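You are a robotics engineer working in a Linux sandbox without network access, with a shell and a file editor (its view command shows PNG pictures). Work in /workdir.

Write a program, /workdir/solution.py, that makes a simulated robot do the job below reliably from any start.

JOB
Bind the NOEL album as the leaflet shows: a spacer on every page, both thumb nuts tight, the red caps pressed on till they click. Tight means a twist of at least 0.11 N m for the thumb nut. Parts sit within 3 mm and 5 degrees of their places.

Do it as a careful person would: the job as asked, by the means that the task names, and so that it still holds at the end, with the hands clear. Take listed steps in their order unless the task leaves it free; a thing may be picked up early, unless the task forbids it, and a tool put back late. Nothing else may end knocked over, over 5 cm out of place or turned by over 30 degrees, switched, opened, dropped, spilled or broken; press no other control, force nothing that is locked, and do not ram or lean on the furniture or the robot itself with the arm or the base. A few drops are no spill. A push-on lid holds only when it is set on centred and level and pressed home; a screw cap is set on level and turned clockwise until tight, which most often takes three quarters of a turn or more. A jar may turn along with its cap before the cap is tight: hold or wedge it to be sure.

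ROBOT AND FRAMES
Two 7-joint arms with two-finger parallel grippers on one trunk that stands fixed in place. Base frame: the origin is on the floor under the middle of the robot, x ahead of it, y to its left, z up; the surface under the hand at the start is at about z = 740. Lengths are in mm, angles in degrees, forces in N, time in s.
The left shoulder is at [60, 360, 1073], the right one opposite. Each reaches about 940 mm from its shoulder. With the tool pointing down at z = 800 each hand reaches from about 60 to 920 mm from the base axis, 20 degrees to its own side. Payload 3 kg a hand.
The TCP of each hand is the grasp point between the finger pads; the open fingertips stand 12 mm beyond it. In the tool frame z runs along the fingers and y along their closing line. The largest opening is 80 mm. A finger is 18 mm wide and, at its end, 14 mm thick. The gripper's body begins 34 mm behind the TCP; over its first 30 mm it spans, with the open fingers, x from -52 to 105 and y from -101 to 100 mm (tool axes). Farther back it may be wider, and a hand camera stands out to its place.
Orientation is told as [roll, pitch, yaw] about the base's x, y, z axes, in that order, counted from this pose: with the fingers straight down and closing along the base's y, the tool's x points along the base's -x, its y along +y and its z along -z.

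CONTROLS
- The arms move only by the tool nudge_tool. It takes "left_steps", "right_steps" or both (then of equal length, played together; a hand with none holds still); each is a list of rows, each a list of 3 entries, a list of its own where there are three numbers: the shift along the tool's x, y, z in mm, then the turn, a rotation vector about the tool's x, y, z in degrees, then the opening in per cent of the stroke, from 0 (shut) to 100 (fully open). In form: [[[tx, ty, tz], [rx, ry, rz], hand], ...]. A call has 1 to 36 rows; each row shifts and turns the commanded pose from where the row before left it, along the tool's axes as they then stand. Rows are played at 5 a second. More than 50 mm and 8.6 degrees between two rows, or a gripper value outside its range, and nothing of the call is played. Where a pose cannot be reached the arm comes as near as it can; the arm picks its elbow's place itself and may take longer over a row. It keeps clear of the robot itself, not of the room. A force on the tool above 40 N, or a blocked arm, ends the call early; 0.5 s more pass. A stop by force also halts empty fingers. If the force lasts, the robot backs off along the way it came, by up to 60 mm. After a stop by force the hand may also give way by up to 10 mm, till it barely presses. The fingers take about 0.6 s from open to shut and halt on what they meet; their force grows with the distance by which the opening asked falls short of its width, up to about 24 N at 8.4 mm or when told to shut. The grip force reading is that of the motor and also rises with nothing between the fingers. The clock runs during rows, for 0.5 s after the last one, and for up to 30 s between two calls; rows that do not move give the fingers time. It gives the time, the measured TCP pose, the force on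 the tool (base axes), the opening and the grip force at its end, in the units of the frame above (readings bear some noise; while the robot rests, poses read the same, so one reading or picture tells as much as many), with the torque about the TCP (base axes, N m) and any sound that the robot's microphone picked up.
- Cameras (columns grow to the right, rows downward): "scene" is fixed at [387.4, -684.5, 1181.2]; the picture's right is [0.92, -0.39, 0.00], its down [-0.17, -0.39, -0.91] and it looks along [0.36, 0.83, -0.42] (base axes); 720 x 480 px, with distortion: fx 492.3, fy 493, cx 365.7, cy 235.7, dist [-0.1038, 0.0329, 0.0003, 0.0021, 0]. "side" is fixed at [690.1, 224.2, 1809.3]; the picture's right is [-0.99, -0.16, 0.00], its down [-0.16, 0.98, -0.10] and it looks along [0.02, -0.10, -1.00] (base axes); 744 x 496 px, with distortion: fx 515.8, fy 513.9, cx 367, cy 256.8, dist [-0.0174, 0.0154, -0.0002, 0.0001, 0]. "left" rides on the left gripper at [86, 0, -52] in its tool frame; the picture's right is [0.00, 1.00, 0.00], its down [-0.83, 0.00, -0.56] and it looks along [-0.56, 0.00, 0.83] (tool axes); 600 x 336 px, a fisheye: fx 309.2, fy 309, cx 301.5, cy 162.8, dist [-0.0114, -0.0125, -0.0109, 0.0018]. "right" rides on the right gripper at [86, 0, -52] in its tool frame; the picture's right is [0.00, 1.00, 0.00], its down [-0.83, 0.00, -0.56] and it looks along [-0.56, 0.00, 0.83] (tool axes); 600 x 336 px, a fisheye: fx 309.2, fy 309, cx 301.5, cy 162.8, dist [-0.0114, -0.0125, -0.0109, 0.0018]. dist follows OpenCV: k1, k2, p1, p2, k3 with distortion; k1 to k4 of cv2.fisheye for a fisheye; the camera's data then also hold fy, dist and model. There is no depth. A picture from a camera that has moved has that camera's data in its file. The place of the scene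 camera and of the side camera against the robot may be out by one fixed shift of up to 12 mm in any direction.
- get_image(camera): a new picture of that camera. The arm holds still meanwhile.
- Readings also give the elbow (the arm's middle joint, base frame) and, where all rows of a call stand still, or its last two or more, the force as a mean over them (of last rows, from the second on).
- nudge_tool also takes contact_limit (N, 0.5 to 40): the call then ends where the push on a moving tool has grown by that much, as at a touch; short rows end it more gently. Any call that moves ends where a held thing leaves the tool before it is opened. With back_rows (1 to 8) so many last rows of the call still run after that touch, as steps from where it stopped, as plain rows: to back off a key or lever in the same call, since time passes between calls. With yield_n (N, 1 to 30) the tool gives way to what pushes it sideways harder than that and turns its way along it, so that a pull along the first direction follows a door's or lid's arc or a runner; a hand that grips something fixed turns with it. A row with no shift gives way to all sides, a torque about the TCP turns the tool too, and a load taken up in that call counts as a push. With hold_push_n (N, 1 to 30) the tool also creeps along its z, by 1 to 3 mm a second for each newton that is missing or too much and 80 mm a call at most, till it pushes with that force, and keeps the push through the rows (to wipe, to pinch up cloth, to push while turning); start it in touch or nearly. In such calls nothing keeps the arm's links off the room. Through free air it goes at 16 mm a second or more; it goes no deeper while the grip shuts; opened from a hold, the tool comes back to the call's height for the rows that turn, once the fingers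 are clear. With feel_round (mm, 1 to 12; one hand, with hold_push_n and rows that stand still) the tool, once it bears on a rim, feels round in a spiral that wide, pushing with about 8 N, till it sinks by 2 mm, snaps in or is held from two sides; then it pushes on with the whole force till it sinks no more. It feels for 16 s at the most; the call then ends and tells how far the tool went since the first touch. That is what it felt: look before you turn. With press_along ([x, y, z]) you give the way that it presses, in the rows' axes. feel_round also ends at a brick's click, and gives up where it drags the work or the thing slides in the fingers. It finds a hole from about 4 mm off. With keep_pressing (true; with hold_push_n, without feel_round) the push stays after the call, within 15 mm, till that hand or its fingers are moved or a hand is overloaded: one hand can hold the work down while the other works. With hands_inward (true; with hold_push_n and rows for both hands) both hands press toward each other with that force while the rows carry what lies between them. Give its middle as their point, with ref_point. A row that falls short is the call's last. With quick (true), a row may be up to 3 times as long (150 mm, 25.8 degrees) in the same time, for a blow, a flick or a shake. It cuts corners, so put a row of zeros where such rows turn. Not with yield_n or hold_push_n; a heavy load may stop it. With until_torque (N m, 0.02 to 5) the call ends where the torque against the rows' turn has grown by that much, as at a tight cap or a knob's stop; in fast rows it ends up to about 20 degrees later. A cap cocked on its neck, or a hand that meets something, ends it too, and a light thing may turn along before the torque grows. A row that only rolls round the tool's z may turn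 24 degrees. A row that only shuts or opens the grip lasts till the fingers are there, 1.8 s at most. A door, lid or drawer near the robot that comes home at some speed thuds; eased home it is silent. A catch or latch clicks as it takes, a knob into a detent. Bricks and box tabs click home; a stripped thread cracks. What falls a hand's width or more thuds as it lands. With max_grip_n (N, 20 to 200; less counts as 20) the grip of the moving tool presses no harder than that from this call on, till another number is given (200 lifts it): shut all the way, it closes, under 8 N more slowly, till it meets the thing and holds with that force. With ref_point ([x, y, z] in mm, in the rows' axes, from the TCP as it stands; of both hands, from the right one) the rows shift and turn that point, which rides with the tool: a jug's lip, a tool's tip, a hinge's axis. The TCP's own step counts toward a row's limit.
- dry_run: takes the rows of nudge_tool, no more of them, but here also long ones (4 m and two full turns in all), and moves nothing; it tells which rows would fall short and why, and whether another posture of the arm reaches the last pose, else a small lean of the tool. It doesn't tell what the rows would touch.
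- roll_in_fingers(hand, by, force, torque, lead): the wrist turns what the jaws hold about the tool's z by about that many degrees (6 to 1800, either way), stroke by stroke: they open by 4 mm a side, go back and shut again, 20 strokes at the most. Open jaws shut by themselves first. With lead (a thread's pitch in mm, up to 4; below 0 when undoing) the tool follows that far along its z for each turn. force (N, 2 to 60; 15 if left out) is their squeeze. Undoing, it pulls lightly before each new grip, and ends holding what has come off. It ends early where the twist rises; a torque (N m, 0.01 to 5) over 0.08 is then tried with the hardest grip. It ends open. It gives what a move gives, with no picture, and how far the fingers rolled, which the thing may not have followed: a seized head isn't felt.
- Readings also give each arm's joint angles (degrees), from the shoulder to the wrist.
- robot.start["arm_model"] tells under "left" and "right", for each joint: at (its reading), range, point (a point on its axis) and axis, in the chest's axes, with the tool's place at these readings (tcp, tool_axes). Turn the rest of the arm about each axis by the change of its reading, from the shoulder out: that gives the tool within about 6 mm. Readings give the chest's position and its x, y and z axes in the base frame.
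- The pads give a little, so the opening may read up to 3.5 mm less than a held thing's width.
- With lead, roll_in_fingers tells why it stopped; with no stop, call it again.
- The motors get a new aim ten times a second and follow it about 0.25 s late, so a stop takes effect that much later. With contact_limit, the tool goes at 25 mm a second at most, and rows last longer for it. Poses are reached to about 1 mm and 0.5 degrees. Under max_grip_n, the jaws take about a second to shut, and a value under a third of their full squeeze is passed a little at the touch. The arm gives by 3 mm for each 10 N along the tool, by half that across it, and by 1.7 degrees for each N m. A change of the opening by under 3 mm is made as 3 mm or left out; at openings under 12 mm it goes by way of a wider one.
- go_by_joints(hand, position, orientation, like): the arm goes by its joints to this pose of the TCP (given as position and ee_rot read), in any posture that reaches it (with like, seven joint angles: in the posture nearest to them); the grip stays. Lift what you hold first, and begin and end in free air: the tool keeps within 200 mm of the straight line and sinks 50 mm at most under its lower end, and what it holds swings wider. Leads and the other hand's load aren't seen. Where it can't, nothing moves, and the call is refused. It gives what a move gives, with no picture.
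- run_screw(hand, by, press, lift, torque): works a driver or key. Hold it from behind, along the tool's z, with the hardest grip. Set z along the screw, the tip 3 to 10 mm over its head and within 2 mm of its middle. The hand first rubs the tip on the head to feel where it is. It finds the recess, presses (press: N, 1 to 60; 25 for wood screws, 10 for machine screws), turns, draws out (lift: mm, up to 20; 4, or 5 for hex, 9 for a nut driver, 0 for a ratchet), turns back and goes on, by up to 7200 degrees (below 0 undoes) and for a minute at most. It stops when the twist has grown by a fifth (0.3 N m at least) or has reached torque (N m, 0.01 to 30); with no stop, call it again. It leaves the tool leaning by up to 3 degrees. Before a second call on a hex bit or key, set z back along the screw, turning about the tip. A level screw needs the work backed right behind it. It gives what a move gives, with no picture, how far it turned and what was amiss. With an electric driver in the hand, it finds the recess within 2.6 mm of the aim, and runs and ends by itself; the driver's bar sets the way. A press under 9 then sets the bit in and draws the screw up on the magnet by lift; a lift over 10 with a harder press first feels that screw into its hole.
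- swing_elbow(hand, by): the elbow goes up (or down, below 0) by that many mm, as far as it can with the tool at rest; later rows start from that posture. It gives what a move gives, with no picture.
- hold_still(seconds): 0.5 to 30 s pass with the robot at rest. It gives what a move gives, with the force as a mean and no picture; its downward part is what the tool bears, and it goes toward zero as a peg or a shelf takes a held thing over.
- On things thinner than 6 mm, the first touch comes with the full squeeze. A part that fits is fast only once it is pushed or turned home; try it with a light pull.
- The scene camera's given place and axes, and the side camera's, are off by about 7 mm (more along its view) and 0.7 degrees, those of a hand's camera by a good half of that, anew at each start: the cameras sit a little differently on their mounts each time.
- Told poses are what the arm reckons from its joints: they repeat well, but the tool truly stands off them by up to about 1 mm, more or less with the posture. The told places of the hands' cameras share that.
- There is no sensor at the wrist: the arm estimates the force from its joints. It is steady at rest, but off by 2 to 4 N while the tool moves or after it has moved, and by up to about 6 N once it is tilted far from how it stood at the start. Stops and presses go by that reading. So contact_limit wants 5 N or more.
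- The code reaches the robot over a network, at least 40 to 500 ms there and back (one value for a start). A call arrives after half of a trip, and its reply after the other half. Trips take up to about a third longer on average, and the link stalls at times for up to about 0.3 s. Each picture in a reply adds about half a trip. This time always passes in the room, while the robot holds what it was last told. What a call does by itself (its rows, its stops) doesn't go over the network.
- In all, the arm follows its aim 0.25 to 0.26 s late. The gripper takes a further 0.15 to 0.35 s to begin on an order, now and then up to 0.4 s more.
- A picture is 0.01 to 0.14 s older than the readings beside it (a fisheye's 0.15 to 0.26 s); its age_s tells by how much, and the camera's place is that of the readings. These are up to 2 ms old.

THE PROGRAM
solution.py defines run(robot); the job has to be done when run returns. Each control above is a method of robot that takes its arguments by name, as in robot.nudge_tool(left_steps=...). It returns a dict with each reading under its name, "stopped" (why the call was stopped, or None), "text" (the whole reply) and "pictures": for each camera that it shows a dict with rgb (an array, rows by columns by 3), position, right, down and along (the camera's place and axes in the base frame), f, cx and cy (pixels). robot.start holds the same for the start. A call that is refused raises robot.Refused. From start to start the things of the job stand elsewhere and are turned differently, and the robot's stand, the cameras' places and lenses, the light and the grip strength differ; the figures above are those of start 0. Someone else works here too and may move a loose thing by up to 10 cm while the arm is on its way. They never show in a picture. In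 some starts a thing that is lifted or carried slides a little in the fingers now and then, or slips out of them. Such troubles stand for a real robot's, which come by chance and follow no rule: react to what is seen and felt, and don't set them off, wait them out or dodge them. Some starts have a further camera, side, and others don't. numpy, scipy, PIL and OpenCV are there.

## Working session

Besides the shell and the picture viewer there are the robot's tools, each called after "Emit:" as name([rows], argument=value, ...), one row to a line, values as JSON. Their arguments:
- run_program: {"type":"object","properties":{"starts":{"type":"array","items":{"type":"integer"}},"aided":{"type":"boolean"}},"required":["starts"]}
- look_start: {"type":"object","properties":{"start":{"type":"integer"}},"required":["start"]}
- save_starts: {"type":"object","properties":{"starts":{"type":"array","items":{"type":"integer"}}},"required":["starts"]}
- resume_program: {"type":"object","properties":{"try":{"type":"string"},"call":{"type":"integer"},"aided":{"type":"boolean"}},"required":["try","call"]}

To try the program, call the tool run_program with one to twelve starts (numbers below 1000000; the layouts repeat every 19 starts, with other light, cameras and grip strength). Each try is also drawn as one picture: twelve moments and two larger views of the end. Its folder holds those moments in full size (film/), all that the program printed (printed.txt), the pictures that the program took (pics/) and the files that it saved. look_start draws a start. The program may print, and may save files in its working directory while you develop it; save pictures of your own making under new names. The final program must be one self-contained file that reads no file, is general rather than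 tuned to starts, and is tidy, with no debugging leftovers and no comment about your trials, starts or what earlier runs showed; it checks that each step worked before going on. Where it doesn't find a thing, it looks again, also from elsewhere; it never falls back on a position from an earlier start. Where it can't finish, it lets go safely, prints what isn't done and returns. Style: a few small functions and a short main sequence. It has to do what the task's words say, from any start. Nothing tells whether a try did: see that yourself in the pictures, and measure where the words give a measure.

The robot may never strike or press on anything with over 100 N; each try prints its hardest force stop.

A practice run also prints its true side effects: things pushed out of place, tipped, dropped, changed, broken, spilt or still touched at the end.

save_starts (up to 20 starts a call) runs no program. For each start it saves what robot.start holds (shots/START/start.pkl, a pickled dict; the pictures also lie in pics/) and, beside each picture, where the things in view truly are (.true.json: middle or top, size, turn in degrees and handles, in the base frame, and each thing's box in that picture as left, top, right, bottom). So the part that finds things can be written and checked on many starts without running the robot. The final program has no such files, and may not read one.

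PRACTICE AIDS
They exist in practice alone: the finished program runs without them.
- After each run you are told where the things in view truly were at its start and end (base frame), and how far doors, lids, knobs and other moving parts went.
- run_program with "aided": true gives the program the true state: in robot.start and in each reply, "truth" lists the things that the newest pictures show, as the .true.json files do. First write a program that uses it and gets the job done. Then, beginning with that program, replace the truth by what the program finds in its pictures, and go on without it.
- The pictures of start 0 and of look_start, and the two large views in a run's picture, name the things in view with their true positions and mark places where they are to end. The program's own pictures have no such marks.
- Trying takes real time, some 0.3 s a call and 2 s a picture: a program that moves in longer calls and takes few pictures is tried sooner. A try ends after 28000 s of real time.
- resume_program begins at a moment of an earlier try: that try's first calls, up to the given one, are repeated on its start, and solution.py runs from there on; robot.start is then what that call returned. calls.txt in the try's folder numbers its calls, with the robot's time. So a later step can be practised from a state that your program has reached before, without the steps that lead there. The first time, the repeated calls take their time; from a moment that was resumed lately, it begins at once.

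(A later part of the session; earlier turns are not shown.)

```bash
cd /workdir && cat src/c_hand.py src/d_bench.py src/d_measure.py
```

```text
# ------------------------------------------------------------------ the hands

ARM, WRIST, OFFSET = 719.4, 207.0, 88.0  # shoulder to wrist; wrist to TCP along and across the tool
FINGER = 12.0                            # the fingertips stand this far beyond the TCP
CAMERA = (86.2, 0, -51.6)                # the camera's place on the tool


class Hand:
    """One arm with its gripper and its camera."""

    def __init__(self, robot, name):
        self.robot, self.name = robot, name
        self.side = 1 if name == "left" else -1
        self.shoulder = np.add(robot.start["chest position"], robot.start["arm_model"][name]["point"][0])
        self.mount, self.gains, self.rise, self.bias = np.eye(4), np.ones(3), 0.0, np.zeros(3)
        self.opening, self.parked, self.clicks = 80.0, False, 0
        self.read(robot.start)

    def read(self, reply):
        self.reply = reply
        pose = shift(*reply[self.name + "_position"])
        pose[:3, :3] = Rotation.from_euler("xyz", reply[self.name + "_ee_rot"], degrees=True).as_matrix()
        self.pose = shift(*self.bias + [0, 0, self.rise]) @ pose @ DOWN
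        self.width = reply[self.name + "_width"]
        self.force = np.array(reply[self.name + "_force"])
        self.clicks += any(sound in reply["text"] for sound in ("snap", "click"))
        return reply["stopped"]

    def look(self):
        """Take a picture, and bring the tool's reading into line with the camera's."""
        picture = self.robot.get_image(camera=self.name)["pictures"][self.name]
        camera = shift(*np.add(picture["position"], [0, 0, self.rise]))
        camera[:3, :3] = Rotation.from_matrix(np.c_[picture["right"], picture["down"], picture["along"]]).as_matrix()
        miss = camera[:3, 3] - carry(self.pose, CAMERA)
        self.bias, self.pose = self.bias + miss, shift(*miss) @ self.pose
        picture = {**picture, "rgb": np.minimum(picture["rgb"] * self.gains, 255).astype(np.uint8)}
        return View(picture, camera @ self.mount, self.pose, self.width)

    def heading(self, point):
        """The direction from the shoulder to a point."""
        return np.degrees(np.arctan2(point[1] - self.shoulder[1], point[0] - self.shoulder[0]))

    def twist(self, pose):
        """How far the last joint stands from the middle of its range, which is 164 either way."""
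        return wrap(lean_and_yaw(pose @ DOWN)[1] - self.heading(pose[:3, 3]) + 45 * self.side)

    def slack(self, pose):
        """By how much the arm is longer than this pose needs."""
        to_shoulder = self.shoulder + [0, 0, self.rise] - carry(pose, [0, 0, -WRIST])
        along = to_shoulder @ pose[:3, 2]
        return ARM - np.hypot(along, np.sqrt(to_shoulder @ to_shoulder - along ** 2) - OFFSET)

    def can(self, pose, leeway=0.0):
        """Whether the arm's length, its wrist and the other, parked hand allow a pose."""
        return self.slack(pose) >= 6 - 2 * leeway and abs(self.twist(pose)) <= 156 + 4 * leeway and -self.side * pose[1, 3] < 205 + 5 * leeway

    def leaning(self, pose, pivot=None, most=12.0):
        """The pose, leant about the pivot toward the shoulder as far as the arm's length asks."""
        pivot = pose[:3, 3] if pivot is None else pivot
        axis = carry(spin(z=self.heading(pivot)), [0, -1, 0])
        for angle in np.arange(0, most + 0.1, 0.25):
            leant = about(pivot, spin(*axis * angle)) @ pose
            if self.slack(leant) >= 6:
                break
        return leant

    def path(self, start, goal, pace):
        """Poses on a straight line, turning the way that the wrist allows."""
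        (lean0, yaw0), (lean1, _) = lean_and_yaw(start @ DOWN), lean_and_yaw(goal @ DOWN)
        turn = (self.twist(goal) + self.heading(goal[:3, 3])) - (self.twist(start) + self.heading(start[:3, 3]))
        way = goal[:3, 3] - start[:3, 3]
        count = int(np.ceil(max(norm(way) / pace, np.hypot(turn, norm(lean1 - lean0)) / 7.5, 1e-6)))
        shares = np.arange(1, count + 1) / count
        if count > 2:
            shares = np.r_[0.4 / count, shares[:-1], 1 - 0.4 / count, 1]
        return [shift(*start[:3, 3] + s * way) @ spin(*lean0 + s * (lean1 - lean0)) @ spin(z=yaw0 + s * turn) @ DOWN
                for s in shares]

    def play(self, poses, **options):
        """Run through the poses. Gives the reason if that ended early."""
        poses = [self.pose] + list(poses)
        sixes = [six_of(inv(a) @ b).round(3).tolist() for a, b in zip(poses, poses[1:])]
        rows = [[six[:3], six[3:], self.opening / 0.8] for six in sixes]
        for i in range(0, len(rows), 36):
            if self.read(self.robot.nudge_tool(**{self.name + "_steps": rows[i:i + 36]}, **options)):
                break
        return self.reply["stopped"]

    def move(self, *goals, pace=40.0, rest=0):
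        poses = [self.pose]
        for goal in goals:
            poses += self.path(poses[-1], goal, pace)
        if self.play(poses[1:] + poses[-1:] * rest):
            raise Trouble(self.reply["stopped"])
        if norm(self.pose[:3, 3] - poses[-1][:3, 3]) > 8:
            raise Trouble(f"the {self.name} hand fell short of its goal")

    def feel(self, goal, limit=8.0, pace=4.0, rest=2):
        """Move slowly toward the goal. Tells whether something was touched on the way."""
        poses = self.path(self.pose, goal, pace)
        return bool(self.play(poses + poses[-1:] * rest, contact_limit=limit))

    def lift(self, height, pace=12.0):
        self.move(shift(z=height) @ self.pose, pace=pace, rest=2)

    def travel(self, goal, height):
        """Go to the goal by way of a height, and come to rest there."""
        way = [shift(z=height - pose[2, 3]) @ pose for pose in (self.pose, goal) if pose[2, 3] < height - 1]
        self.move(*way, goal, rest=2)

    def settle(self, point, target, within=0.4):
        """Shift until a point that rides with the tool stands at the target, or something is in the way."""
        before = np.inf
        for _ in range(4):
            miss = target - carry(self.pose, point)
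            if (norm(miss[:2]) < within and abs(miss[2]) < 2 * within) or norm(miss) > max(1.2, 0.8 * before):
                break
            self.move(shift(*miss) @ self.pose, rest=1)
            before = norm(miss)

    def grip(self, opening):
        self.opening = float(np.clip(opening, 0, 80))
        self.play([self.pose])

    def holds(self, width):
        return -4 < self.width - width < 2

    def bearing(self, depth):
        """The shift with which the tool bears straight down; under load the arm also gives outward."""
        return shift(*depth * carry(spin(z=self.heading(self.pose[:3, 3])), [-0.5, 0, -1]))

    def push(self, force):
        """Press straight down until something clicks or the force is reached, and ease off. Tells whether it clicked."""
        start, clicks, asked = self.pose[:3, 3], self.clicks, np.zeros(3)
        for _ in range(18):
            change = shift(*(start - self.pose[:3, 3]) * [0.5, 0.5, 0]) @ self.bearing(2)
            asked += change[:3, 3]
            if self.play([change @ self.pose] * 3):
                raise Trouble(self.reply["stopped"])
            if self.clicks > clicks or self.force[2] > force:
                break
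        strain = asked + (start - self.pose[:3, 3]) * [0, 0, 1]
        self.play([shift(*-share * strain) @ self.pose for share in (0.25, 0.5, 0.75, 1, 1)])
        return self.clicks > clicks

    def screw(self, axis, angle, **options):
        """Turn clockwise down a thread, bearing lightly on it. Tells whether the turn ended early."""
        self.play([self.bearing(1.1) @ self.pose] * 3)
        return self.play([axis @ shift(z=-LEAD * a / 360) @ spin(z=-a) @ inv(axis) @ self.pose
                          for a in np.arange(7.5, angle + 1, 7.5)], **options)

    def park(self):
        if not self.parked:
            self.travel(frame((560, 460 * self.side, 930), -30 * self.side) @ DOWN, 850)
        self.parked = True


@functools.cache
def underside(width, opening):
    """Points of the hand that face the table, for the fingers' sweep from an opening to a width."""
    def patch(xs, ys, z, spacing):
        return list(itertools.product(*[np.linspace(*r, int(np.ptp(r) / spacing) + 2) for r in (xs, ys)], [z]))

    points = patch((-9, 9), (width / 2, opening / 2 + 14), FINGER, 3) + patch((-13, 13), (width / 2 + 7, opening / 2 + 29), -8, 5)
    points += patch((-30, 30), (0, 100), -34, 7) + patch((-52, -30), (0, 40), -41, 7)
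    points += patch((30, 93), (0, 30), -45, 7) + patch((110, 110), (0, 30), -69, 7)
    return np.vstack([points, np.multiply(points, [1, -1, 1])])


def find_board(views):
    """The middle of the board, which is bluer and darker than the table round it, turned along its length."""
    votes = weights = 0
    for view in views:
        image, valid, points = view.plan(frame((750, 0, BOARD_TOP)), (400, 800), 4)
        merit = 2 * blueness(image) - np.log(image.mean(2) + 8)
        merit = np.clip((merit - np.percentile(merit[valid], 30)) / np.ptp(np.percentile(merit[valid], [30, 90])), 0, 1)
        weight = valid / norm(points - view.camera[:3, 3], axis=2) ** 2
        votes, weights = votes + weight * (merit - 0.4), weights + weight
    best = []
    for yaw in range(-135, -44, 3):
        inner, whole, outer = (cv2.fillConvexPoly(np.zeros((261, 261), np.float32), cv2.boxPoints(
            ((130, 130), np.add(BOARD_SIZE[::-1], rim) / 4, -yaw)).round().astype(np.int32), 1) for rim in (-60, 0, 60))
        kernel = 2 * whole - inner - outer + 0.2 * whole
        score = cv2.filter2D((votes / (weights + 1e-12)).astype(np.float32), -1, kernel, borderType=cv2.BORDER_CONSTANT)
        best.append((score.max(), tuple(points.reshape(-1, 3)[score.argmax()]), yaw))
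    return frame(*max(best)[1:])


def calibrate(hand, spot):
    """Find the camera's true seat on the hand, and the board's height, from the grid around spot."""
    sightings, lattice, guess = [], spot, np.zeros(12)

    def misses(x):
        return np.concatenate([(view.project(carry(lattice @ step(x[6:]), nodes), view.camera @ step(x[:6])) - pixels).ravel()
                               for view, nodes, pixels in sightings] + [x * [0.1, 0.1, 0.1, 1, 1, 1, 0, 0, 0.02, 3, 3, 0]])

    for turn, pitch in ((0, 0), (45, 25), (90, 0), (135, -10), (170, 25)):
        goal = frame(spot[:3, 3] + [0, 0, 85], hand.heading(spot[:3, 3]) - hand.side * turn) @ spin(y=pitch) @ DOWN
        hand.travel(goal, 830)
        if not sightings:
            hand.gains = hand.gains * colour_gains(hand.look(), spot)
        told = hand.look()
        view = View(told.lens, told.camera @ step(guess[:6]), told.tool, hand.width)
        points = crossings(view, lattice @ step(guess[6:]))
        if len(points) < 8:
            continue
        if not sightings:
            lattice = first_lattice(view, points, lattice)
        pixels = view.project(points)
        local = carry(inv(lattice @ step(guess[6:])), view.onto(pixels, (lattice @ step(guess[6:]))[2, 3]))
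        phase = np.angle(np.exp(2j * np.pi * local / GRID).mean(0)) * GRID / (2 * np.pi)
        sightings.append((told, np.round((local - phase) / GRID) * GRID * [1, 1, 0], pixels))
        result = optimize.least_squares(misses, guess, loss="cauchy", f_scale=0.7)
        guess = result.x
    if len(sightings) < 4 or np.median(np.abs(result.fun)) > 0.6:
        raise Trouble(f"the {hand.name} camera could not be calibrated")
    hand.mount = hand.mount @ step(guess[:6])
    hand.rise += BOARD_TOP - (lattice @ step(guess[6:]))[2, 3]
    hand.read(hand.reply)
    return yaw_of(lattice @ step(guess[6:]))


def first_lattice(view, points, rough):
    """The grid's height, direction and one of its crossings, from the steps between crossings."""
    steps = (points[:, None] - points)[..., :2].reshape(-1, 2)
    steps = steps[np.abs(norm(steps, axis=1) / GRID - 1) < 0.22]
    if len(steps) < 8:
        raise Trouble("the board's grid is not in view")
    eye = view.camera[:3, 3]
    points = eye + (points - eye) * GRID / np.median(norm(steps, axis=1))
    yaw = yaw_of(rough) + np.median(wrap(4 * (np.degrees(np.arctan2(steps[:, 1], steps[:, 0])) - yaw_of(rough)))) / 4
    pose = frame(points.mean(0), yaw)
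    phase = np.angle(np.exp(2j * np.pi * carry(inv(pose), points) / GRID).mean(0))
    return pose @ shift(*phase[:2] * GRID / (2 * np.pi))



# ------------------------------------------------------------------ the bench

def box_corners(pose, box, margin):
    x0, x1, y0, y1, top = box
    return carry(pose, [(x0 - margin, y0 - margin, top), (x1 + margin, y0 - margin, top),
                        (x1 + margin, y1 + margin, top), (x0 - margin, y1 + margin, top)])


def covers_of(part, margin):
    """Level polygons that cover a part from above."""
    if isinstance(part, Flat):
        return [box_corners(part.pose, box, margin) for box in part.boxes()]
    radius, rise = (np.hypot(part.radius, part.height / 2), part.radius) if part.tilt == 90 else (part.radius, part.height / 2)
    return [ring(part.centre, radius + margin, part.centre[2] + rise, 16)[:, :3]]


def relief(polygons):
    """A function that tells the height of the highest polygon, or of the table, at any points."""
    heights, corner = np.full((900, 2000), TABLE_TOP, np.float32), np.array([300, -1000])
    for polygon in sorted(polygons, key=lambda p: p[:, 2].max()):
        cells = np.round(16 * (polygon[:, :2] - corner))[:, ::-1].astype(np.int32)
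        cv2.fillConvexPoly(heights, cells, polygon[:, 2].max(), shift=4)

    def height(points):
        cells = np.clip(np.round(points[..., :2] - corner).astype(int), 0, np.subtract(heights.shape, 1))
        return heights[cells[..., 0], cells[..., 1]]
    return height


def zone(parts, margin):
    """A function that tells which points lie on or beside any of the parts."""
    height = relief([polygon for part in parts for polygon in covers_of(part, margin)])
    return lambda points: height(points) > TABLE_TOP


class Bench:
    """What is known about the things on the table."""

    def __init__(self, pose):
        self.board = Flat("board", (-420, 420), 150, 6, BLUE, corner=0.1, holes=(), pose=pose)
        self.back, self.pages, self.spacers, self.cover, self.label = make_kit()
        self.flats = [self.back, *self.pages, self.cover, *self.spacers, self.label]
        self.nuts = [Knob("thumb nut", 8.5, 12, ((0, 0.14), (0.05, 0.32))) for _ in range(2)]
        self.caps = [Knob("cap", 7, 9, ((0.65, 3), (0.65, 3))) for _ in range(2)]
        self.knobs = self.nuts + self.caps
        self.bound, self.rests, self.row = [self.back], [], []
        self.bumps = []  # where the fingers met something

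    def known(self, without=()):
        return [part for part in self.flats + self.knobs + self.rests if part.pose is not None and part not in without]

    def ground(self, without=(), margin=1.5):
        """The relief of the bench. A loose spacer or the back cover stands out more, lest it be gripped with a page on it."""
        polygons = covers_of(self.board, 2 * margin)
        for part in self.bumps + self.known(without):
            guard = 3 if part in self.spacers and part not in self.bound else 0.8 * (part is self.back)
            polygons += [polygon + [0, 0, guard * (margin > 0)] for polygon in covers_of(part, margin)]
        return relief(polygons)

    def inside(self, points):
        """How far points lie within the board's edge."""
        return (np.divide(BOARD_SIZE, 2) - np.abs(carry(inv(self.board.pose), points)[..., :2])).min(-1)

    def floors(self, point):
        """The heights at which a nut or cap near a point may stand."""
        ground = self.ground(self.knobs, 0)
        heights, counts = np.unique(ground(np.vstack([ring(point, radius, 0, 12) for radius in (3, 6, 9, 12)])).round(), return_counts=True)
        return heights[counts > 5]

    def note_rests(self):
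        """The board has pegs, and rests that stay behind when the flat parts are taken."""
        self.rests = [Flat("peg", (-2, 2), 2, 4, BLUE, pose=self.board.pose @ shift(x, y, 4)) for x, y in PEGS]
        for part in self.flats[1:]:
            if part.pose is not None and part.pose[2, 3] > BOARD_TOP + REST:
                middle, length = frame((*part.centre[:2], BOARD_TOP + REST), yaw_of(part.pose)), np.ptp(part.ends)
                if length > 90:
                    self.rests += [Flat("rest", (-4, 4), 20, REST, BLUE, pose=middle @ shift(3.5 + way * length)) for way in (-0.316, 0.316)]
                else:
                    x, y = (6, 13) if part in self.spacers else (20, 6)
                    self.rests.append(Flat("rest", (-x, x), y, REST, BLUE, pose=middle))
                    self.row += self.rests[-1:] * (part in self.spacers)

    def note_bump(self, tool, opening):
        """Something stands under one of the fingertips."""
        for side in (-1, 1):
            self.bumps.append(Flat("bump", (-6, 6), 5, 1, DARK, pose=tool @ shift(0, side * (opening / 2 + 7), FINGER)))

    def resting(self, part, pose):
        """The pose that a flat part takes when it falls straight down from a pose."""
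        middle = levelled(pose @ shift(part.middle))
        local = np.array(list(itertools.product(np.arange(*part.ends, 2.0) - part.middle, np.arange(1 - part.half, part.half, 2.0))))
        heights = self.ground([part], 0)(carry(middle, np.c_[local, 0 * local[:, 0]]))
        z, along, across = optimize.linprog([1, 0, 0], -np.c_[np.ones(len(local)), local], -heights, bounds=[(0, None)] + [(-0.5, 0.5)] * 2).x
        tilt = spin(*np.degrees(np.arctan([across, -along])))
        return frame((*middle[:2, 3], z), yaw_of(pose)) @ tilt @ shift(-part.middle, 0, part.thick)

    def fit_flat(self, view, part, rough):
        """Refine a rough pose from above, trying also how the part would lie on what is there."""
        pose, agreed = fit(view, edges_of(part), rough, (4, 4, 0, 0, 0, 3), (4, 4, 3, 0.3, 0.3, 3))
        results = [(levelled(pose), agreed)]
        if self.rests:
            pixel = view.project(carry(rough, [part.middle, 0, 0]))
            for _ in range(2):
                rough = self.resting(part, rough)
                centre = carry(rough, [part.middle, 0, 0])
                rough = shift(*view.onto(pixel, centre[2]) - centre) @ rough
            results.append(fit(view, edges_of(part), rough, (9, 5, 0, 0, 0, 3), (5, 5, 3, 3, 2, 3)))
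        return max(results, key=lambda result: result[1])

    def find_flats(self, views, wanted, yaws=range(0, 180, 5)):
        """Give the wanted flat parts their poses from pictures taken from above."""
        found = []
        for part, view in itertools.product({part.name: part for part in wanted}.values(), views):
            count = 2 + sum(part.name == other.name for other in self.flats)
            centre = view.onto([view.lens["cx"], view.lens["cy"]], BOARD_TOP + part.thick + REST * (part is not self.back))
            for likeness, rough in match(view, part, centre, yaws, count):
                if likeness > 0.35 and self.near(carry(rough, [part.middle, 0, 0])):
                    pose, agreed = self.fit_flat(view, part, rough)
                    found.append((likeness + agreed - norm(view.eye(pose @ shift(part.middle))[:2]) / 1500, part.name, pose))
        for score, name, pose in sorted(found, key=lambda f: -f[0]):
            part = next((part for part in wanted if part.name == name and part.pose is None), None)
            if part and score > 0.85 and not self.taken(part, pose):
                part.pose = pose

    def near(self, point):
        """Whether a point lies on the board or on the table beside it, short of the leaflet."""
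        x, y, _ = carry(inv(self.board.pose), point)
        return abs(x) < self.board.ends[1] + 110 and -self.board.half - 45 < y < self.board.half + 12

    def taken(self, part, pose):
        """Whether a known part lies at that pose. One that fell may lie on others."""
        others = self.known(self.knobs + self.rests)
        if part.fallen:
            return any(norm((other.pose - pose)[:2, 3]) < 12 for other in others if part in self.spacers and other not in self.bound)
        middle_line = carry(pose, [(x, 0, 0) for x in np.linspace(part.ends[0] + 6, part.ends[1] - 6, 12)])
        return zone(others, 0)(middle_line).mean() > 0.3

    def knob_spots(self, views, knob):
        """Where pictures from above suggest that a nut or cap stands, likeliest first, with the likelihood."""
        found, disc = [], np.argwhere(norm(np.indices((11, 11)) - 5, axis=0) < 5.5) - 5
        ground, taken = self.ground(self.knobs, 0), zone([other for other in self.knobs if other.pose is not None], 6)
        for view in views:
            image, valid, points = view.plan(frame(view.onto([view.lens["cx"], view.lens["cy"]], BOARD_TOP + 8)), (260, 300), 1.0)
            bare = view.without((part.pose, part.extent) for part in self.known())
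            score = roundness(image) * ndimage.minimum_filter(valid, 13, mode="constant")
            for cell in np.argwhere((score == ndimage.maximum_filter(score, 13)) & (score > 0.35)):
                point = points[tuple(cell)]
                pixel = view.project(point[None])
                for _ in range(2):
                    point = view.onto(pixel[0], ground(point) + 8)
                slant = norm(point[:2] - view.camera[:2, 3]) / (view.camera[2, 3] - point[2])
                doubt = 1.5 * knob.discord(image[tuple((cell + disc).T)]) + 0.1 * slant ** 2 + 0.3 * (not bare.sees(pixel)[0])
                if self.near(point) and not taken(point):
                    found.append((score[tuple(cell)] - doubt, point - [0, 0, 8]))
        spots = []
        for likelihood, point in sorted(found, key=lambda f: -f[0]):
            if all(norm(point[:2] - other[:2]) > 13 for _, other in spots):
                spots.append((likelihood, point))
        return spots

    def move_album(self, motion):
        for part in self.bound:
            part.pose = motion @ part.pose

    def move_board(self, pose):
        """Note that the board has slid, and the loose things on it too."""
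        motion = frame((*pose[:2, 3], BOARD_TOP), yaw_of(pose)) @ inv(self.board.pose)
        for part in [part for part in self.known(self.bound) if self.inside(part.centre) > 0] + [self.board]:
            part.pose = motion @ part.pose

    def busy(self, without):
        """A function that tells which points the fingers or a flat part may yet need."""
        loose = [part for part in self.flats if part.pose is not None and part not in self.bound + without]
        beside, lane = zone(loose + [self.back], 34), zone(self.row, 56 if set(loose) & set(self.pages) else 0)
        return lambda points: beside(points) | lane(points)

    def free_spots(self, part):
        """Points of the board with room for the fingers all round, those in easy reach of both hands first."""
        points = carry(self.board.pose, [(x, y, 0) for x in range(-390, 391, 15) for y in range(-120, 121, 15)])
        points = points[~zone(self.known([part]), 26)(points) & ~self.busy([part])(points)]
        return sorted(points, key=lambda point: point[0] + 0.7 * abs(point[1]))


# ------------------------------------------------------------------ close looks

def measure_flat(view, part, rough, bench, others=()):
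    """The pose of a loose flat part in a close picture, or None if it is not about where the rough pose has it.

    Other pictures of it help to tell how it is tilted."""
    def sunk(pose):
        rim = carry(pose, outline(part.ends, part.half, 0.1, -part.thick)[:, :3])
        return (np.where(bench.inside(rim) > 0, BOARD_TOP, TABLE_TOP) - rim[:, 2]).max(initial=0)

    model, doubt = edges_of(part), (5, 5, 4, 5, 3, 3)
    results = [fit(view, model, rough, (6, 6, 0, 0, 0, 3), (5, 5, 2, 0.5, 0.5, 3))]
    if results[0][1] < 0.62 or others:
        ends = [rough, rough @ shift(2 * part.middle) @ spin(z=180)] if part.middle else [rough]
        guesses = [end @ shift(z=z) @ spin(roll) for end in ends for z in (-6, 0, 6) for roll in (-8, 0, 8)]
        results += [fit(view, model, guess, (6, 6, 0, 0, 0, 3), doubt) for guess in guesses + [bench.resting(part, results[0][0])]]
    if others:
        results = [refine([view, *others], model, pose, doubt) for pose, _ in results]
    pose, agreed = max(results, key=lambda result: result[1] - sunk(result[0]) / 80)
    return shift(z=sunk(pose)) @ pose if agreed > 0.5 else None


def hole_doubt(view, knob, pose):
    """How far the end that faces the camera disagrees with the pose: only the mouth has a dark hole."""
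    eye = view.eye(pose)
    image, _, _ = view.plan(pose @ shift(z=knob.height * (eye[2] > 0)), (5, 5), 0.25)
    radius = norm(np.indices(image.shape[:2]) - 20, axis=0) / 4
    grey = image.sum(2)
    dark = np.clip((0.9 - np.percentile(grey[radius < 2.5], 20) / np.median(grey[radius > 3.8])) / 0.35, 0, 1)
    return abs(dark - (eye[2] < 0)) * min(1.0, 2 * abs(eye[2]) / norm(eye))


def colour_doubt(view, knob, pose):
    body = np.vstack([ring((0, 0), knob.radius / 2, z * knob.height, 12)[:, :3] for z in (0.1, 0.3, 0.5, 0.7)])
    return knob.discord(view.sample(view.rgb, view.project(carry(pose, body))[None])[0])


def measure_knob(view, knob, rough, bench):
    """The pose of a nut or cap in a close picture, or None if it is not about where the rough pose has it."""
    model, centre, results = edges_of(knob), carry(rough, [0, 0, knob.height / 2]), []
    was = 90 * round(tilt_of(rough) / 90)
    ground, floors = bench.ground(bench.knobs, 0), bench.floors(centre)
    for tilt, turns in ((0, [0]), (180, [0]), (90, range(0, 360, 20))):
        reach, doubt = ((0, 12, 12, 0, 0, 0), (0.7, 8, 8, 10, 0.1, 0.1)) if tilt == 90 else ((12, 12, 0, 0, 0, 0), (8, 8, 0.7, 0.1, 0.1, 0.1))
        for floor, turn in itertools.product(floors, turns):
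            pose, agreed = fit(view, model, knob.posed((*centre[:2], floor), yaw_of(rough @ spin(y=-was)) + turn, tilt), reach, doubt)
            if abs(ground(ring(carry(pose, [0, 0, knob.height / 2]), 3, 0, 12)).max() - floor) < 2:
                flaws = 0.3 * hole_doubt(view, knob, pose) + 1.5 * colour_doubt(view, knob, pose) + 0.09 * (tilt == 90 != was)
                results.append((agreed - flaws, pose))
        if any(score > 0.6 for score, _ in results):
            break
    score, pose = max(results, key=lambda result: result[0], default=(0, None))
    return pose if score > 0.44 else None


def measure_held(view, part, held, play):
    """The pose of a part in the fingers. A flat one may have swivelled in them, and shifted by some play."""
    if isinstance(part, Knob):
        return fit(view, edges_of(part), view.tool @ held, (2, 2, 0, 0, 0, 0), (2, 2, 0.02, 0.1, 0.1, 0.1))
    pivot = shift(inv(held)[0, 3])
    model = lambda eye: edges_of(part)(carry(pivot, eye)) - np.r_[pivot[:3, 3], 0, 0, 0]
    pose, agreed = fit(view, model, view.tool @ held @ pivot, (play, play / 2, 1.5, 0, 6, 0),
                       np.add((play, play / 5, 1.5, 1, 4, play / 3), 0.03))
    return pose @ inv(pivot), agreed


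def measure_pinned(views, knob, seat):
    """Where a nut or cap stands on its pin, from the lines of sight to its top; None if it is not there."""
    top, sighted = np.array([0, 0, 0.85 * knob.height]), False
    weights, total = np.diag([1.0, 1.0, 0.0]), np.zeros(3)
    for view in views:
        pose, agreed = fit(view, edges_of(knob), seat @ shift(z=2.5), (1.5, 1.5, 3, 0, 0, 0), (1.5, 1.5, 2, 0.1, 0.1, 0.1))
        if agreed - colour_doubt(view, knob, pose) > 0.42:
            point = carry(inv(seat) @ pose, top)
            ray = (point - view.eye(seat)) / norm(point - view.eye(seat))
            across = 25 * (np.eye(3) - np.outer(ray, ray))
            weights, total, sighted = weights + across, total + across @ point, True
    return seat @ shift(*np.linalg.solve(weights, total) - top) if sighted else None


def measure_seated(view, part):
    """The pose of a flat part that should lie in its seat, but may hang higher on the pins."""
    if part.pattern is not None:
        return trace(view, part, part.pose @ shift(z=2), 6, 5)
    return fit(view, edges_of(part), part.pose @ shift(z=7), (1, 1, 10, 0, 0, 0), (0.1, 0.1, 3, 0.5, 2, 0.7))
```

```bash
cd /workdir && cat src/e_plan.py src/z_dev.py src/x6.py; cat ed.py; cat states.py
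```

```text
# ------------------------------------------------------------------ choosing grips and places

SPARE = 12.0  # the fingers open this much wider than a part before they take it


def gap(ground, tool, width):
    """How far a hand that is about to grip something of a width stands above the things under it."""
    points = carry(tool, underside(width, width + SPARE))
    return (points[:, 2] - ground(points)).min()


def in_sight(ground, tool, point):
    """Whether nothing stands between the camera on a tool and a point."""
    ray = np.linspace(point, carry(tool, CAMERA), 40)
    return (ray[:, 2] > ground(ray)).all()


def vantage(hand, ground, point, height, yaw):
    """A tool pose over a point from which the camera sees it, with about that yaw if that can be."""
    poses = [frame(point + [0, 0, height], yaw + turn) @ DOWN for turn in (0, 25, -25, 180, 60, -60, 120, -120)]
    return hand.leaning(max(poses, key=lambda pose: (abs(hand.twist(pose)) <= 156, in_sight(ground, pose, point + [0, 0, 5]))), most=25)


def span(part, grip):
    """How wide a part is between the fingers of a grip."""
    return float(np.ptp(part.extent[np.abs(grip[:3, 1]).argmax()]))


def handiest(grips):
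    return [grip for _, grip in sorted(grips, key=lambda g: g[0])]


def flat_grips(part, final, rolls=(0, 1.5, -1.5, 3, -3, 4.5, -4.5), pitches=(0, 5, -5)):
    """Tool poses in a flat part's frame, handiest first. A final grip keeps the holes in view."""
    if final:
        best, spots = (46, range(22, 53, 6)) if part.ends[1] > 50 else (0, [0])
    else:
        best, spots = part.middle, range(part.ends[0] + 12, part.ends[1] - 11, 6)
    grips = []
    for flip, roll, pitch in itertools.product((0,) if final else (0, 180), rolls, pitches):
        tool = spin(roll, pitch) @ spin(z=flip) @ shift(z=FINGER) @ DOWN
        for x, lap in itertools.product(spots, (2.5, 1, -0.8, 1.3 - part.thick)):
            sink = part.thick + lap + part.half * abs(np.sin(np.radians(roll)))
            cost = abs(x - best) / 15 + abs(roll) + abs(pitch) / 4 + (2.5 - lap) ** 2 / 2 + flip / 1000
            grips.append((cost, shift(x, 0, -sink) @ tool))
    return handiest(grips)


def knob_grip(tips, pitch, aside=0.0):
    """A tool pose in the frame of an upright nut or cap, with the fingertips at a height."""
    return shift(z=tips) @ spin(y=pitch) @ shift(aside, 0, FINGER) @ DOWN


def upright_grips(highest, pitches, asides=(0,), yaws=range(0, 360, 15)):
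    """Tool poses in the frame of an upright nut or cap, with the fingertips up to a height, handiest first."""
    return handiest((abs(pitch) / 5 + abs(aside) + (tips - 2.5) ** 2 / 2, spin(z=yaw) @ knob_grip(tips, pitch, aside))
                    for yaw, pitch, aside, tips in itertools.product(yaws, pitches, asides, (2.5, 3.5, 4.5, 5.5, 7)) if tips <= highest)


def any_grips(hand, part):
    """The grips with which a hand may move a part from where it lies, handiest first."""
    if isinstance(part, Flat):
        plumb = -np.degrees(np.arcsin(part.pose[2, 1]))
        grips, across = flat_grips(part, False), replace(part, ends=(-part.half, part.half), half=part.ends[1])
        if part.middle == 0:
            grips += [spin(z=90) @ grip for grip in flat_grips(across, False, pitches=(0, 5, -5, 15, -15))]
        return grips + flat_grips(part, False, [roll for roll in plumb + np.arange(-3, 4) if 5 < abs(roll) < 17])
    tipping = [shift(z=part.height / 2) @ spin(y=lean - part.tilt) @ spin(z=flip) @ shift(z=FINGER - depth) @ DOWN
               for lean, depth, flip in itertools.product((38, 32, 25) if part.tilt else (), (2.5, 1, 0), (0, 180))]
    pitches, asides = (0, 5, -5, 12, -12, 20, -20), (0, 3, -3, 5.5, -5.5)
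    if part.tilt == 90:
        plain = [grip for skew in (0, 18, -18) for grip in upright_grips(part.radius - 1, pitches, asides, range(skew, 360 + skew, 90))]
    else:
        plain = upright_grips(part.height - 4.5, pitches, asides)
    plain = [inv(part.posed((0, 0, 0), 0, part.tilt)) @ grip for grip in plain]
    above = shift(*part.centre) @ DOWN
    lean = inv(part.pose) @ hand.leaning(above, most=25) @ inv(above) @ part.pose
    return tipping + plain + [lean @ grip for grip in plain if tilt_of(lean) > 0]


def final_grips(hand, part, seat):
    """The grips with which a hand can bring a part to its seat, handiest first.

    At the end of the arm's reach, a flat part may have to lean a little, and a nut or cap is gripped aslant."""
    if isinstance(part, Knob):
        shares = {pitch: np.mean([hand.can(seat @ spin(z=yaw) @ knob_grip(3, pitch)) for yaw in range(0, 360, 5)])
                  for pitch in (0, -4, 4, -8, 8, -12, -16)}
        return upright_grips(part.height - 5, [pitch for pitch, share in shares.items() if share >= 0.7 * max(shares.values())])
    grips = flat_grips(part, True)
    leans = [tilt_of(inv(seat @ grip) @ hand.leaning(seat @ grip, seat[:3, 3], 6)) for grip in grips]
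    return handiest((lean, grip) for lean, grip in zip(np.round(leans), grips) if lean < 6)


def serves(hand, ground, part, pose, grip, leeway=0.0):
    """Whether a hand can make a grip on a part in a pose, and see the part."""
    tool = pose @ grip
    return (hand.can(tool, leeway) and gap(ground, tool, span(part, grip)) >= 0.6 - leeway
            and in_sight(ground, tool, carry(tool, [0, 0, FINGER - 5 - leeway])))


def first_serving(hand, ground, part, pose, grips):
    """The first of some final grips with which a hand can take a part from a pose, if there is one."""
    if tilt_of(pose) < 45:
        return next((grip for grip in grips if serves(hand, ground, part, pose, grip)), None)


def flat_stands(bench, part):
    """Poses in which a flat part lies firmly on the row of spacers and their rests, or else on the board.

    With each come the poses in which it may be let go: flat, or with one edge raised if it is held aslant."""
    ground = bench.ground([part], 0)
    taken = zone(bench.known([part] + bench.row + [spacer for spacer in bench.spacers if spacer not in bench.bound]), 5)
    local = np.array(list(itertools.product(np.arange(*part.ends, 2.0), np.arange(-part.half, part.half + 1, 2.0), [0])))
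    level = frame((0, 0, 0), yaw_of(bench.back.pose) + 90 * (part is bench.label))
    spots = [rest.centre + level[:3, 0] * along for along in sorted(range(-30, 30, 5), key=abs) for rest in bench.row]
    for spot in spots + bench.free_spots(part):
        pose = shift(*spot[:2]) @ level @ shift(-part.middle)
        points = carry(pose, local)
        heights = ground(points)
        bearing = local[heights > heights.max() - 1.5] - [part.middle, 0, 0]
        margin = [np.ptp(part.ends) / 15, 4] if part.photo is None else [20, 6]
        if (bearing[:, :2].min(0) <= np.negative(margin)).all() and (bearing[:, :2].max(0) >= margin).all() and not taken(points).any():
            pose = shift(z=heights.max() + part.thick) @ pose
            yield pose, [pose @ shift(z=part.half * abs(np.sin(np.radians(roll)))) @ spin(roll) for roll in (0, 5, -5, 10, -10, 15, -15)]


def knob_stands(bench, knob):
    """Free places for a nut or cap: how it will stand there, and the poses in which it may be let go.

    One that lies or stands on its head is let go leaning, so that it tips over by a quarter turn in all, or else as it is."""
    tilt, spots = knob.tilt, bench.free_spots(knob)
    yaws = yaw_of(knob.pose @ spin(y=-tilt)) + np.array(sorted(range(-180, 180, 15), key=abs))
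    for spot in spots[:60 if tilt else None]:
        yield knob.posed(spot, yaws[0], max(0, tilt - 90)), [knob.posed(spot, yaw, max(0, tilt - 62)) for yaw in yaws]
    for spot in spots if tilt else []:
        if norm((spot - knob.centre)[:2]) > 30:
            yield knob.posed(spot, yaws[0], tilt), [knob.posed(spot, yaw, tilt) for yaw in yaws]


def relay_plan(bench, hands, binder, part, finals):
    """A hand, its grip, the pose to let go in and the pose that the part then takes.

    There the binding hand can take the part with one of the final grips; with none given, any free place will do."""
    ground, holders = bench.ground([part]), []
    if isinstance(part, Knob) and part.tilt == 180:
        part.pose = easiest_seat(hands[0], ground, part.width, [part.pose @ spin(z=yaw) for yaw in range(0, 360, 15)], any_grips(hands[0], part)[0])
    for hand in hands:
        grips = (grip for grip in any_grips(hand, part) if serves(hand, ground, part, part.pose, grip))
        holders += [(hand, grip) for grip in itertools.islice(grips, 40)]
    stands = (flat_stands if isinstance(part, Flat) else knob_stands)(bench, part)
    for stand, releases in itertools.islice(stands, 250 if holders else 0):
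        reaching = [(hand, grip) for hand, grip in holders if hand.slack(shift(*stand[:3, 3]) @ DOWN) > -30]
        if reaching and (not finals or first_serving(binder, ground, part, stand, finals) is not None):
            for (hand, grip), release in itertools.product(reaching, releases):
                if serves(hand, ground, part, release, grip):
                    return hand, grip, release, stand
    return None


def drag_plan(bench, hands, part):
    """A hand, the pose in which its shut fingers bear on a flat part, and a free way to slide it.

    The way ends where the part can be gripped, or else at least where it lies on the bare board."""
    ground, bare, wide = (bench.ground([part], margin) for margin in (1.5, 0, 6))
    edges = outline(np.add(part.ends, (1.5, -1.5)), part.half - 1.5, 0.1, -part.thick)
    rim, outward = carry(part.pose, edges[:, :3]), np.cross(edges[:, 3:], [0, 0, 1]) @ part.pose[:3, :3].T
    spots = [carry(part.pose, [part.middle, share * part.half, 3 * bool(part.photo)]) for share in (0, 0.3, -0.3)]
    tools = [(hand, fingertips(hand, ground, spot)) for hand in hands for spot in spots]
    grips, second_best = flat_grips(part, False, (0, 3, -3), [0]), None
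    for length, heading in itertools.product((14, 22, 30, 38, 46, 54, 66, 80, 100, 125, 150), range(0, 360, 15)):
        way = carry(spin(z=yaw_of(bench.board.pose) + heading), [length, 0, 0])
        stages, front = np.arange(0, 1.05, 4 / length)[:, None, None] * way, rim[outward @ way > 0.2 * length]
        if (bare(front + stages) > np.maximum(front[:, 2] + 1, bare(front))).any() or bench.inside(rim + way).min() < 0:
            continue
        for hand, tool in tools:
            points = carry(tool, underside(0, 0)) + stages
            if hand.can(tool) and hand.can(shift(*way) @ tool, 1) and (points[..., 2] > ground(points) + 0.5).all():
                stand = bench.resting(part, shift(*way) @ part.pose)
                if tilt_of(stand) < 5 and first_serving(hand, ground, part, stand, grips) is not None:
                    return hand, tool, way
                if not second_best and (wide(rim + way) == BOARD_TOP).all() and (wide(rim) != BOARD_TOP).any():
                    second_best = hand, tool, way
                break
    return second_best


def easiest_seat(hand, ground, width, seats, grip):
    """Of seats that differ only in their turn, the one that leaves the hand most room."""
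    def ease(seat):
        tool = seat @ grip
        return min(hand.slack(tool), 9) - abs(hand.twist(tool)) / 100 - 50 * (abs(hand.twist(tool)) > 150) + 5 * min(gap(ground, tool, width), 0)
    return max(seats, key=ease)


def fingertips(hand, ground, point):
    """The handiest pose of the shut fingers with their tips at a point."""
    tips = shift(z=FINGER) @ DOWN
    return hand.leaning(easiest_seat(hand, ground, 0, [frame(point, yaw) for yaw in range(0, 360, 10)], tips) @ tips, point)


def screwing_axis(hand, seat):
    """The seat of a nut, leant as little toward a distant shoulder as the nut's play allows."""
    tool = seat @ shift(z=15) @ DOWN
    return hand.leaning(tool, seat[:3, 3], 1.5) @ inv(tool) @ seat


def longest_stroke(hand, axis, grip):
    """The longest clockwise stroke that a hand can make with a grip on a nut: its angle and the nut's pose at its start."""
    def fine(yaw):
        tool = axis @ spin(z=-yaw) @ grip
        return hand.can(tool, 1) and abs(hand.twist(tool)) < 150

    yaws = max((list(yaws) for good, yaws in itertools.groupby(np.arange(0, 720, 7.5), fine) if good), key=len, default=[0])
    return min(270, yaws[-1] - yaws[0]), axis @ spin(z=-yaws[0])


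# ---- development harness
import pickle, time, traceback, sys
np.set_printoptions(precision=2, suppress=True, linewidth=200)
DEV = dict(n=0, calls=0, t0=time.time(), job=None)
def desc(T): return None if T is None else np.r_[T[:3, 3], lean_and_yaw(T)[0][:2], lean_and_yaw(T)[1]]
import builtins
def log(*a):
    with open('log.txt', 'a') as f: builtins.print(f"[{DEV['calls']}]", *a, file=f)
def print(*a): log(*a); builtins.print(f"[{DEV['calls']}]", *[str(x)[:300] for x in a])
class Proxy:
    def __init__(s, robot): s._r = robot; s.start = robot.start; s.Refused = robot.Refused
    def __getattr__(s, name):
        f = getattr(s._r, name)
        def call(**k):
            r = f(**k); DEV['calls'] += 1; DEV['time'] = r.get('time', DEV.get('time'))
            if r.get('truth'): DEV.setdefault('truth', []).append((DEV['calls'], name, r['truth']))
            if r.get('stopped'): log('  stop', str(r['stopped'])[:110])
            for line in r['text'].splitlines():
                if any(w in line.lower() for w in ('sound', 'click', 'thud', 'crack', 'heard')): log('  SOUND', line[:150])
            return r
        return call
_look = Hand.look
def look(h):
    v = _look(h); DEV['n'] += 1; who = sys._getframe(1).f_code.co_name
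    if who == 'look_from': who = sys._getframe(2).f_code.co_name
    job = DEV['job']
    if who != 'calibrate' or 0:
        pickle.dump(dict(lens=v.lens, camera=v.camera, tool=v.tool, width=h.width, held=job and job.held, load=job and job.load and job.load.name,
                         poses=job and job.bench and [(p.name, p.pose) for p in job.bench.flats + job.bench.knobs + [job.bench.board]]), open(f"{DEV['n']:03d}_{who}.pkl", 'wb'))
    return v
Hand.look = look
_fit = fit
def fit(view, model, pose, reach, doubt):
    r = _fit(view, model, pose, reach, doubt); who = sys._getframe(1).f_code.co_name
    if who not in ('find_flats', 'fit_flat', 'measure_knob', 'measure_pinned', '<listcomp>', '<genexpr>') and not DEV.get('quiet'): log(f"  #{DEV['n']} {who}", six_of(inv(pose) @ r[0]), round(r[1], 2))
    return r
_trace = trace
def trace(view, part, pose, *a):
    r = _trace(view, part, pose, *a); log(f"  #{DEV['n']} trace", six_of(inv(pose) @ r[0])[[0, 1, 2, 5]], round(float(r[1]), 2)); return r
def freeze(job):
    def enc(o):
        if isinstance(o, (Job, Bench, Hand, Flat, Knob)):
            if id(o) not in ids:
                ids[id(o)] = len(ids); table[ids[id(o)]] = (type(o).__name__, {k: enc(v) for k, v in vars(o).items() if k not in ('robot', 'reply')})
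            return ('@', ids[id(o)])
        if isinstance(o, list): return [enc(x) for x in o]
        return o
    ids, table = {}, {}
    enc(job); pickle.dump((table, DEV['n']), open(f"state_{DEV['calls']}.pkl", 'wb'))
def thaw(robot):
    import base64, zlib
    states = pickle.loads(zlib.decompress(base64.b64decode(STATES)))
    miss = lambda st: min(norm(carry(d['pose'], CAMERA) - (robot.start['pictures'][d['name']]['position'] if d['name'] in robot.start['pictures'] else 9999)) if 'left_position' not in robot.start else norm(d['pose'][:3, 3] - robot.start[d['name'] + '_position']) + abs(st[2] - robot.start['time']) for c, d in st[1][0].values() if c == 'Hand')
    path, (table, DEV['n']), _ = min(states, key=miss); DEV['calls'] = int(path.split('_')[-1][:-4]); log('thaw', path, list(robot.start)[:5])
    objs = {i: object.__new__(globals()[c]) for i, (c, _) in table.items()}
    def dec(o):
        if isinstance(o, tuple) and len(o) == 2 and isinstance(o[0], str) and o[0] == '@': return objs[o[1]]
        if isinstance(o, list): return [dec(x) for x in o]
        return o
    for i, (c, d) in table.items():
        vars(objs[i]).update({k: dec(v) for k, v in d.items()})
        if c in ('Job', 'Hand'): objs[i].robot = robot
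        if c == 'Hand': vars(objs[i]).setdefault('bias', np.zeros(3)); vars(objs[i]).setdefault('clicks', 0)
        if c == 'Bench': vars(objs[i]).setdefault('bumps', [])
    DEV['job'] = objs[0]
    return objs[0]
_mk = measure_knob
def measure_knob(view, knob, rough, bench):
    r = _mk(view, knob, rough, bench); log(f"  #{DEV['n']} knob", knob.name, desc(r), 'was', rough[:3, 3]); return r
def traced(name, state=False):
    f = getattr(Job, name)
    def g(job, *a, **k):
        DEV['job'] = job
        if state: freeze(job)
        log(name, *[x.name for x in a if hasattr(x, 'name')], *([job.hand.name] if job.hand else []), f"t={DEV.get('time')} real={time.time() - DEV['t0']:.0f}" if state else '')
        return f(job, *a, **k)
    setattr(Job, name, g)
for _n in ('survey', 'stack', 'screw', 'press', 'label', 'finish'):
    if hasattr(Job, _n): traced(_n, True)
def _wrap(cls, name, show):
    f = getattr(cls, name)
    def g(o, *a, **k):
        r = f(o, *a, **k); log('  ' + name, *show(o, r, *a)); return r
    setattr(cls, name, g)
_wrap(Hand, 'screw', lambda h, r, axis, angle: (angle, 'stall', r and r[:18], 'F', h.force))
_wrap(Hand, 'push', lambda h, r, f: (h.pose[:3, 3], 'F', h.force, 'clicks', h.clicks))
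_wrap(Job, 'gauge', lambda j, r, k, spot, *a: (round(r, 2), 'off', six_of(inv(j.bench.cover.pose @ frame(spot)) @ k.pose)[:2]))
_wrap(Job, 'set_on', lambda j, r, *a: (six_of(inv(j.bench.cover.pose @ frame(a[1][:3, 3])) @ j.hand.pose @ j.held)[:3],))
_wrap(Job, 'touch', lambda j, r, *a: (round(r, 2),))
_wrap(Job, 'follow_board', lambda j, r: (desc(j.bench.board.pose),))
_play = Hand.play
def pushlog(h, poses, **o):
    r = _play(h, poses, **o)
    if sys._getframe(1).f_code.co_name == 'push': log('    pushing', h.pose[:3, 3], h.force)
    return r
Hand.play = pushlog
_locate = Job.locate
def locate(job, part, near=None):
    lost = part.pose is None; _locate(job, part, near)
    if lost: log('  located', part.name, desc(part.pose), 'near', near)
Job.locate = locate
DROP = dict(p=0.0, left=0)
_go = Job.go
def go(job, goal):
    h = job.hand
    if job.load is None or DROP['left'] <= 0 or RNG.random() > DROP['p'] * (2.5 if isinstance(job.load, Knob) or job.load.name in ('label', 'front cover') else 1): return _go(job, goal)
    DROP['left'] -= 1; play = h.play
    def broken(poses, **o):
        poses = [h.pose] + list(poses); k = int(RNG.integers(1, len(poses)))
        sixes = [six_of(inv(a) @ b).round(3).tolist() for a, b in zip(poses, poses[1:])][:k + 1][:36]
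        h.read(h.robot.nudge_tool(**{h.name + '_steps': [[s[:3], s[3:], 0 if i < k - 1 else min(100, (job.girth + 6) / 0.8)] for i, s in enumerate(sixes)]}))
        del h.play; h.grip(min(80, job.girth + 8)); h.grip(0); log('  INJECTED DROP', job.load.name, 'row', k, 'of', len(poses), desc(h.pose @ job.held))
        raise Trouble('injected drop')
    h.play = broken
    _go(job, goal)
Job.go = go
for _n in ('pick', 'put', 'thread', 'recover', 'tap', 'drag'):
    if hasattr(Job, _n): traced(_n)
_run = run
def run(robot):
    global RNG
    RNG = np.random.default_rng(int(abs(robot.start.get('left_position', [1, 1])[1]) * 1000))
    try:
        (globals().get('experiment') or _run)(Proxy(robot))
    except Exception:
        log(traceback.format_exc()); builtins.print(traceback.format_exc()[-400:])
    if DEV['job']: freeze(DEV['job'])
    if DEV.get('truth'): pickle.dump(DEV['truth'], open('truth.pkl', 'wb'))
    log('END', DEV.get('time'), round(time.time() - DEV['t0']))
DROP.update(p=0.14, left=4)
def sub(path, old, new, count=1):
    path='/workdir/src/'+path; s=open(path).read(); assert old in s, (path, old[:60]); open(path,'w').write(s.replace(old,new,count))
def swap(path, start, end, new):
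    path='/workdir/src/'+path; s=open(path).read(); a=s.index(start); b=s.index(end,a+1) if end else len(s); open(path,'w').write(s[:a]+new+s[b:])
# states.py run_dir:call ...  -> src/y_states.py
exec(open('/workdir/t1.py').read())
import zlib,base64
out=[]
for a in sys.argv[1:]:
    run,call=a.split(':'); path=f'runs/{run}/state_{call}.pkl'; st=pickle.load(open(path,'rb'))
    t=[float(l.split()[1]) for l in open(f'runs/{run}/calls.txt') if l.split()[0]==call][0]
    for c,d in st[0].values():
        if c=='Flat' and d['name']=='front cover' and d.get('pattern') is None:
            R=[pickle.load(open(f,'rb')) for f in sorted(glob.glob(f'runs/{run}/[0-9]*.pkl'))]
            i=[k for k,r in enumerate(R) if r['load']=='front cover']
            if i:
                r=R[i[0]-1]; v=vw(r); P,_=fit(v,edges_of(cover),dict(r['poses'])['front cover'],(6,6,0,0,0,3),(5,5,2,.5,.5,3)); d['pattern']=tints(v,cover,P)
    out.append((path,st,t))
open('src/y_states.py','w').write('STATES=%r\n'%base64.b64encode(zlib.compress(pickle.dumps(out))))
```

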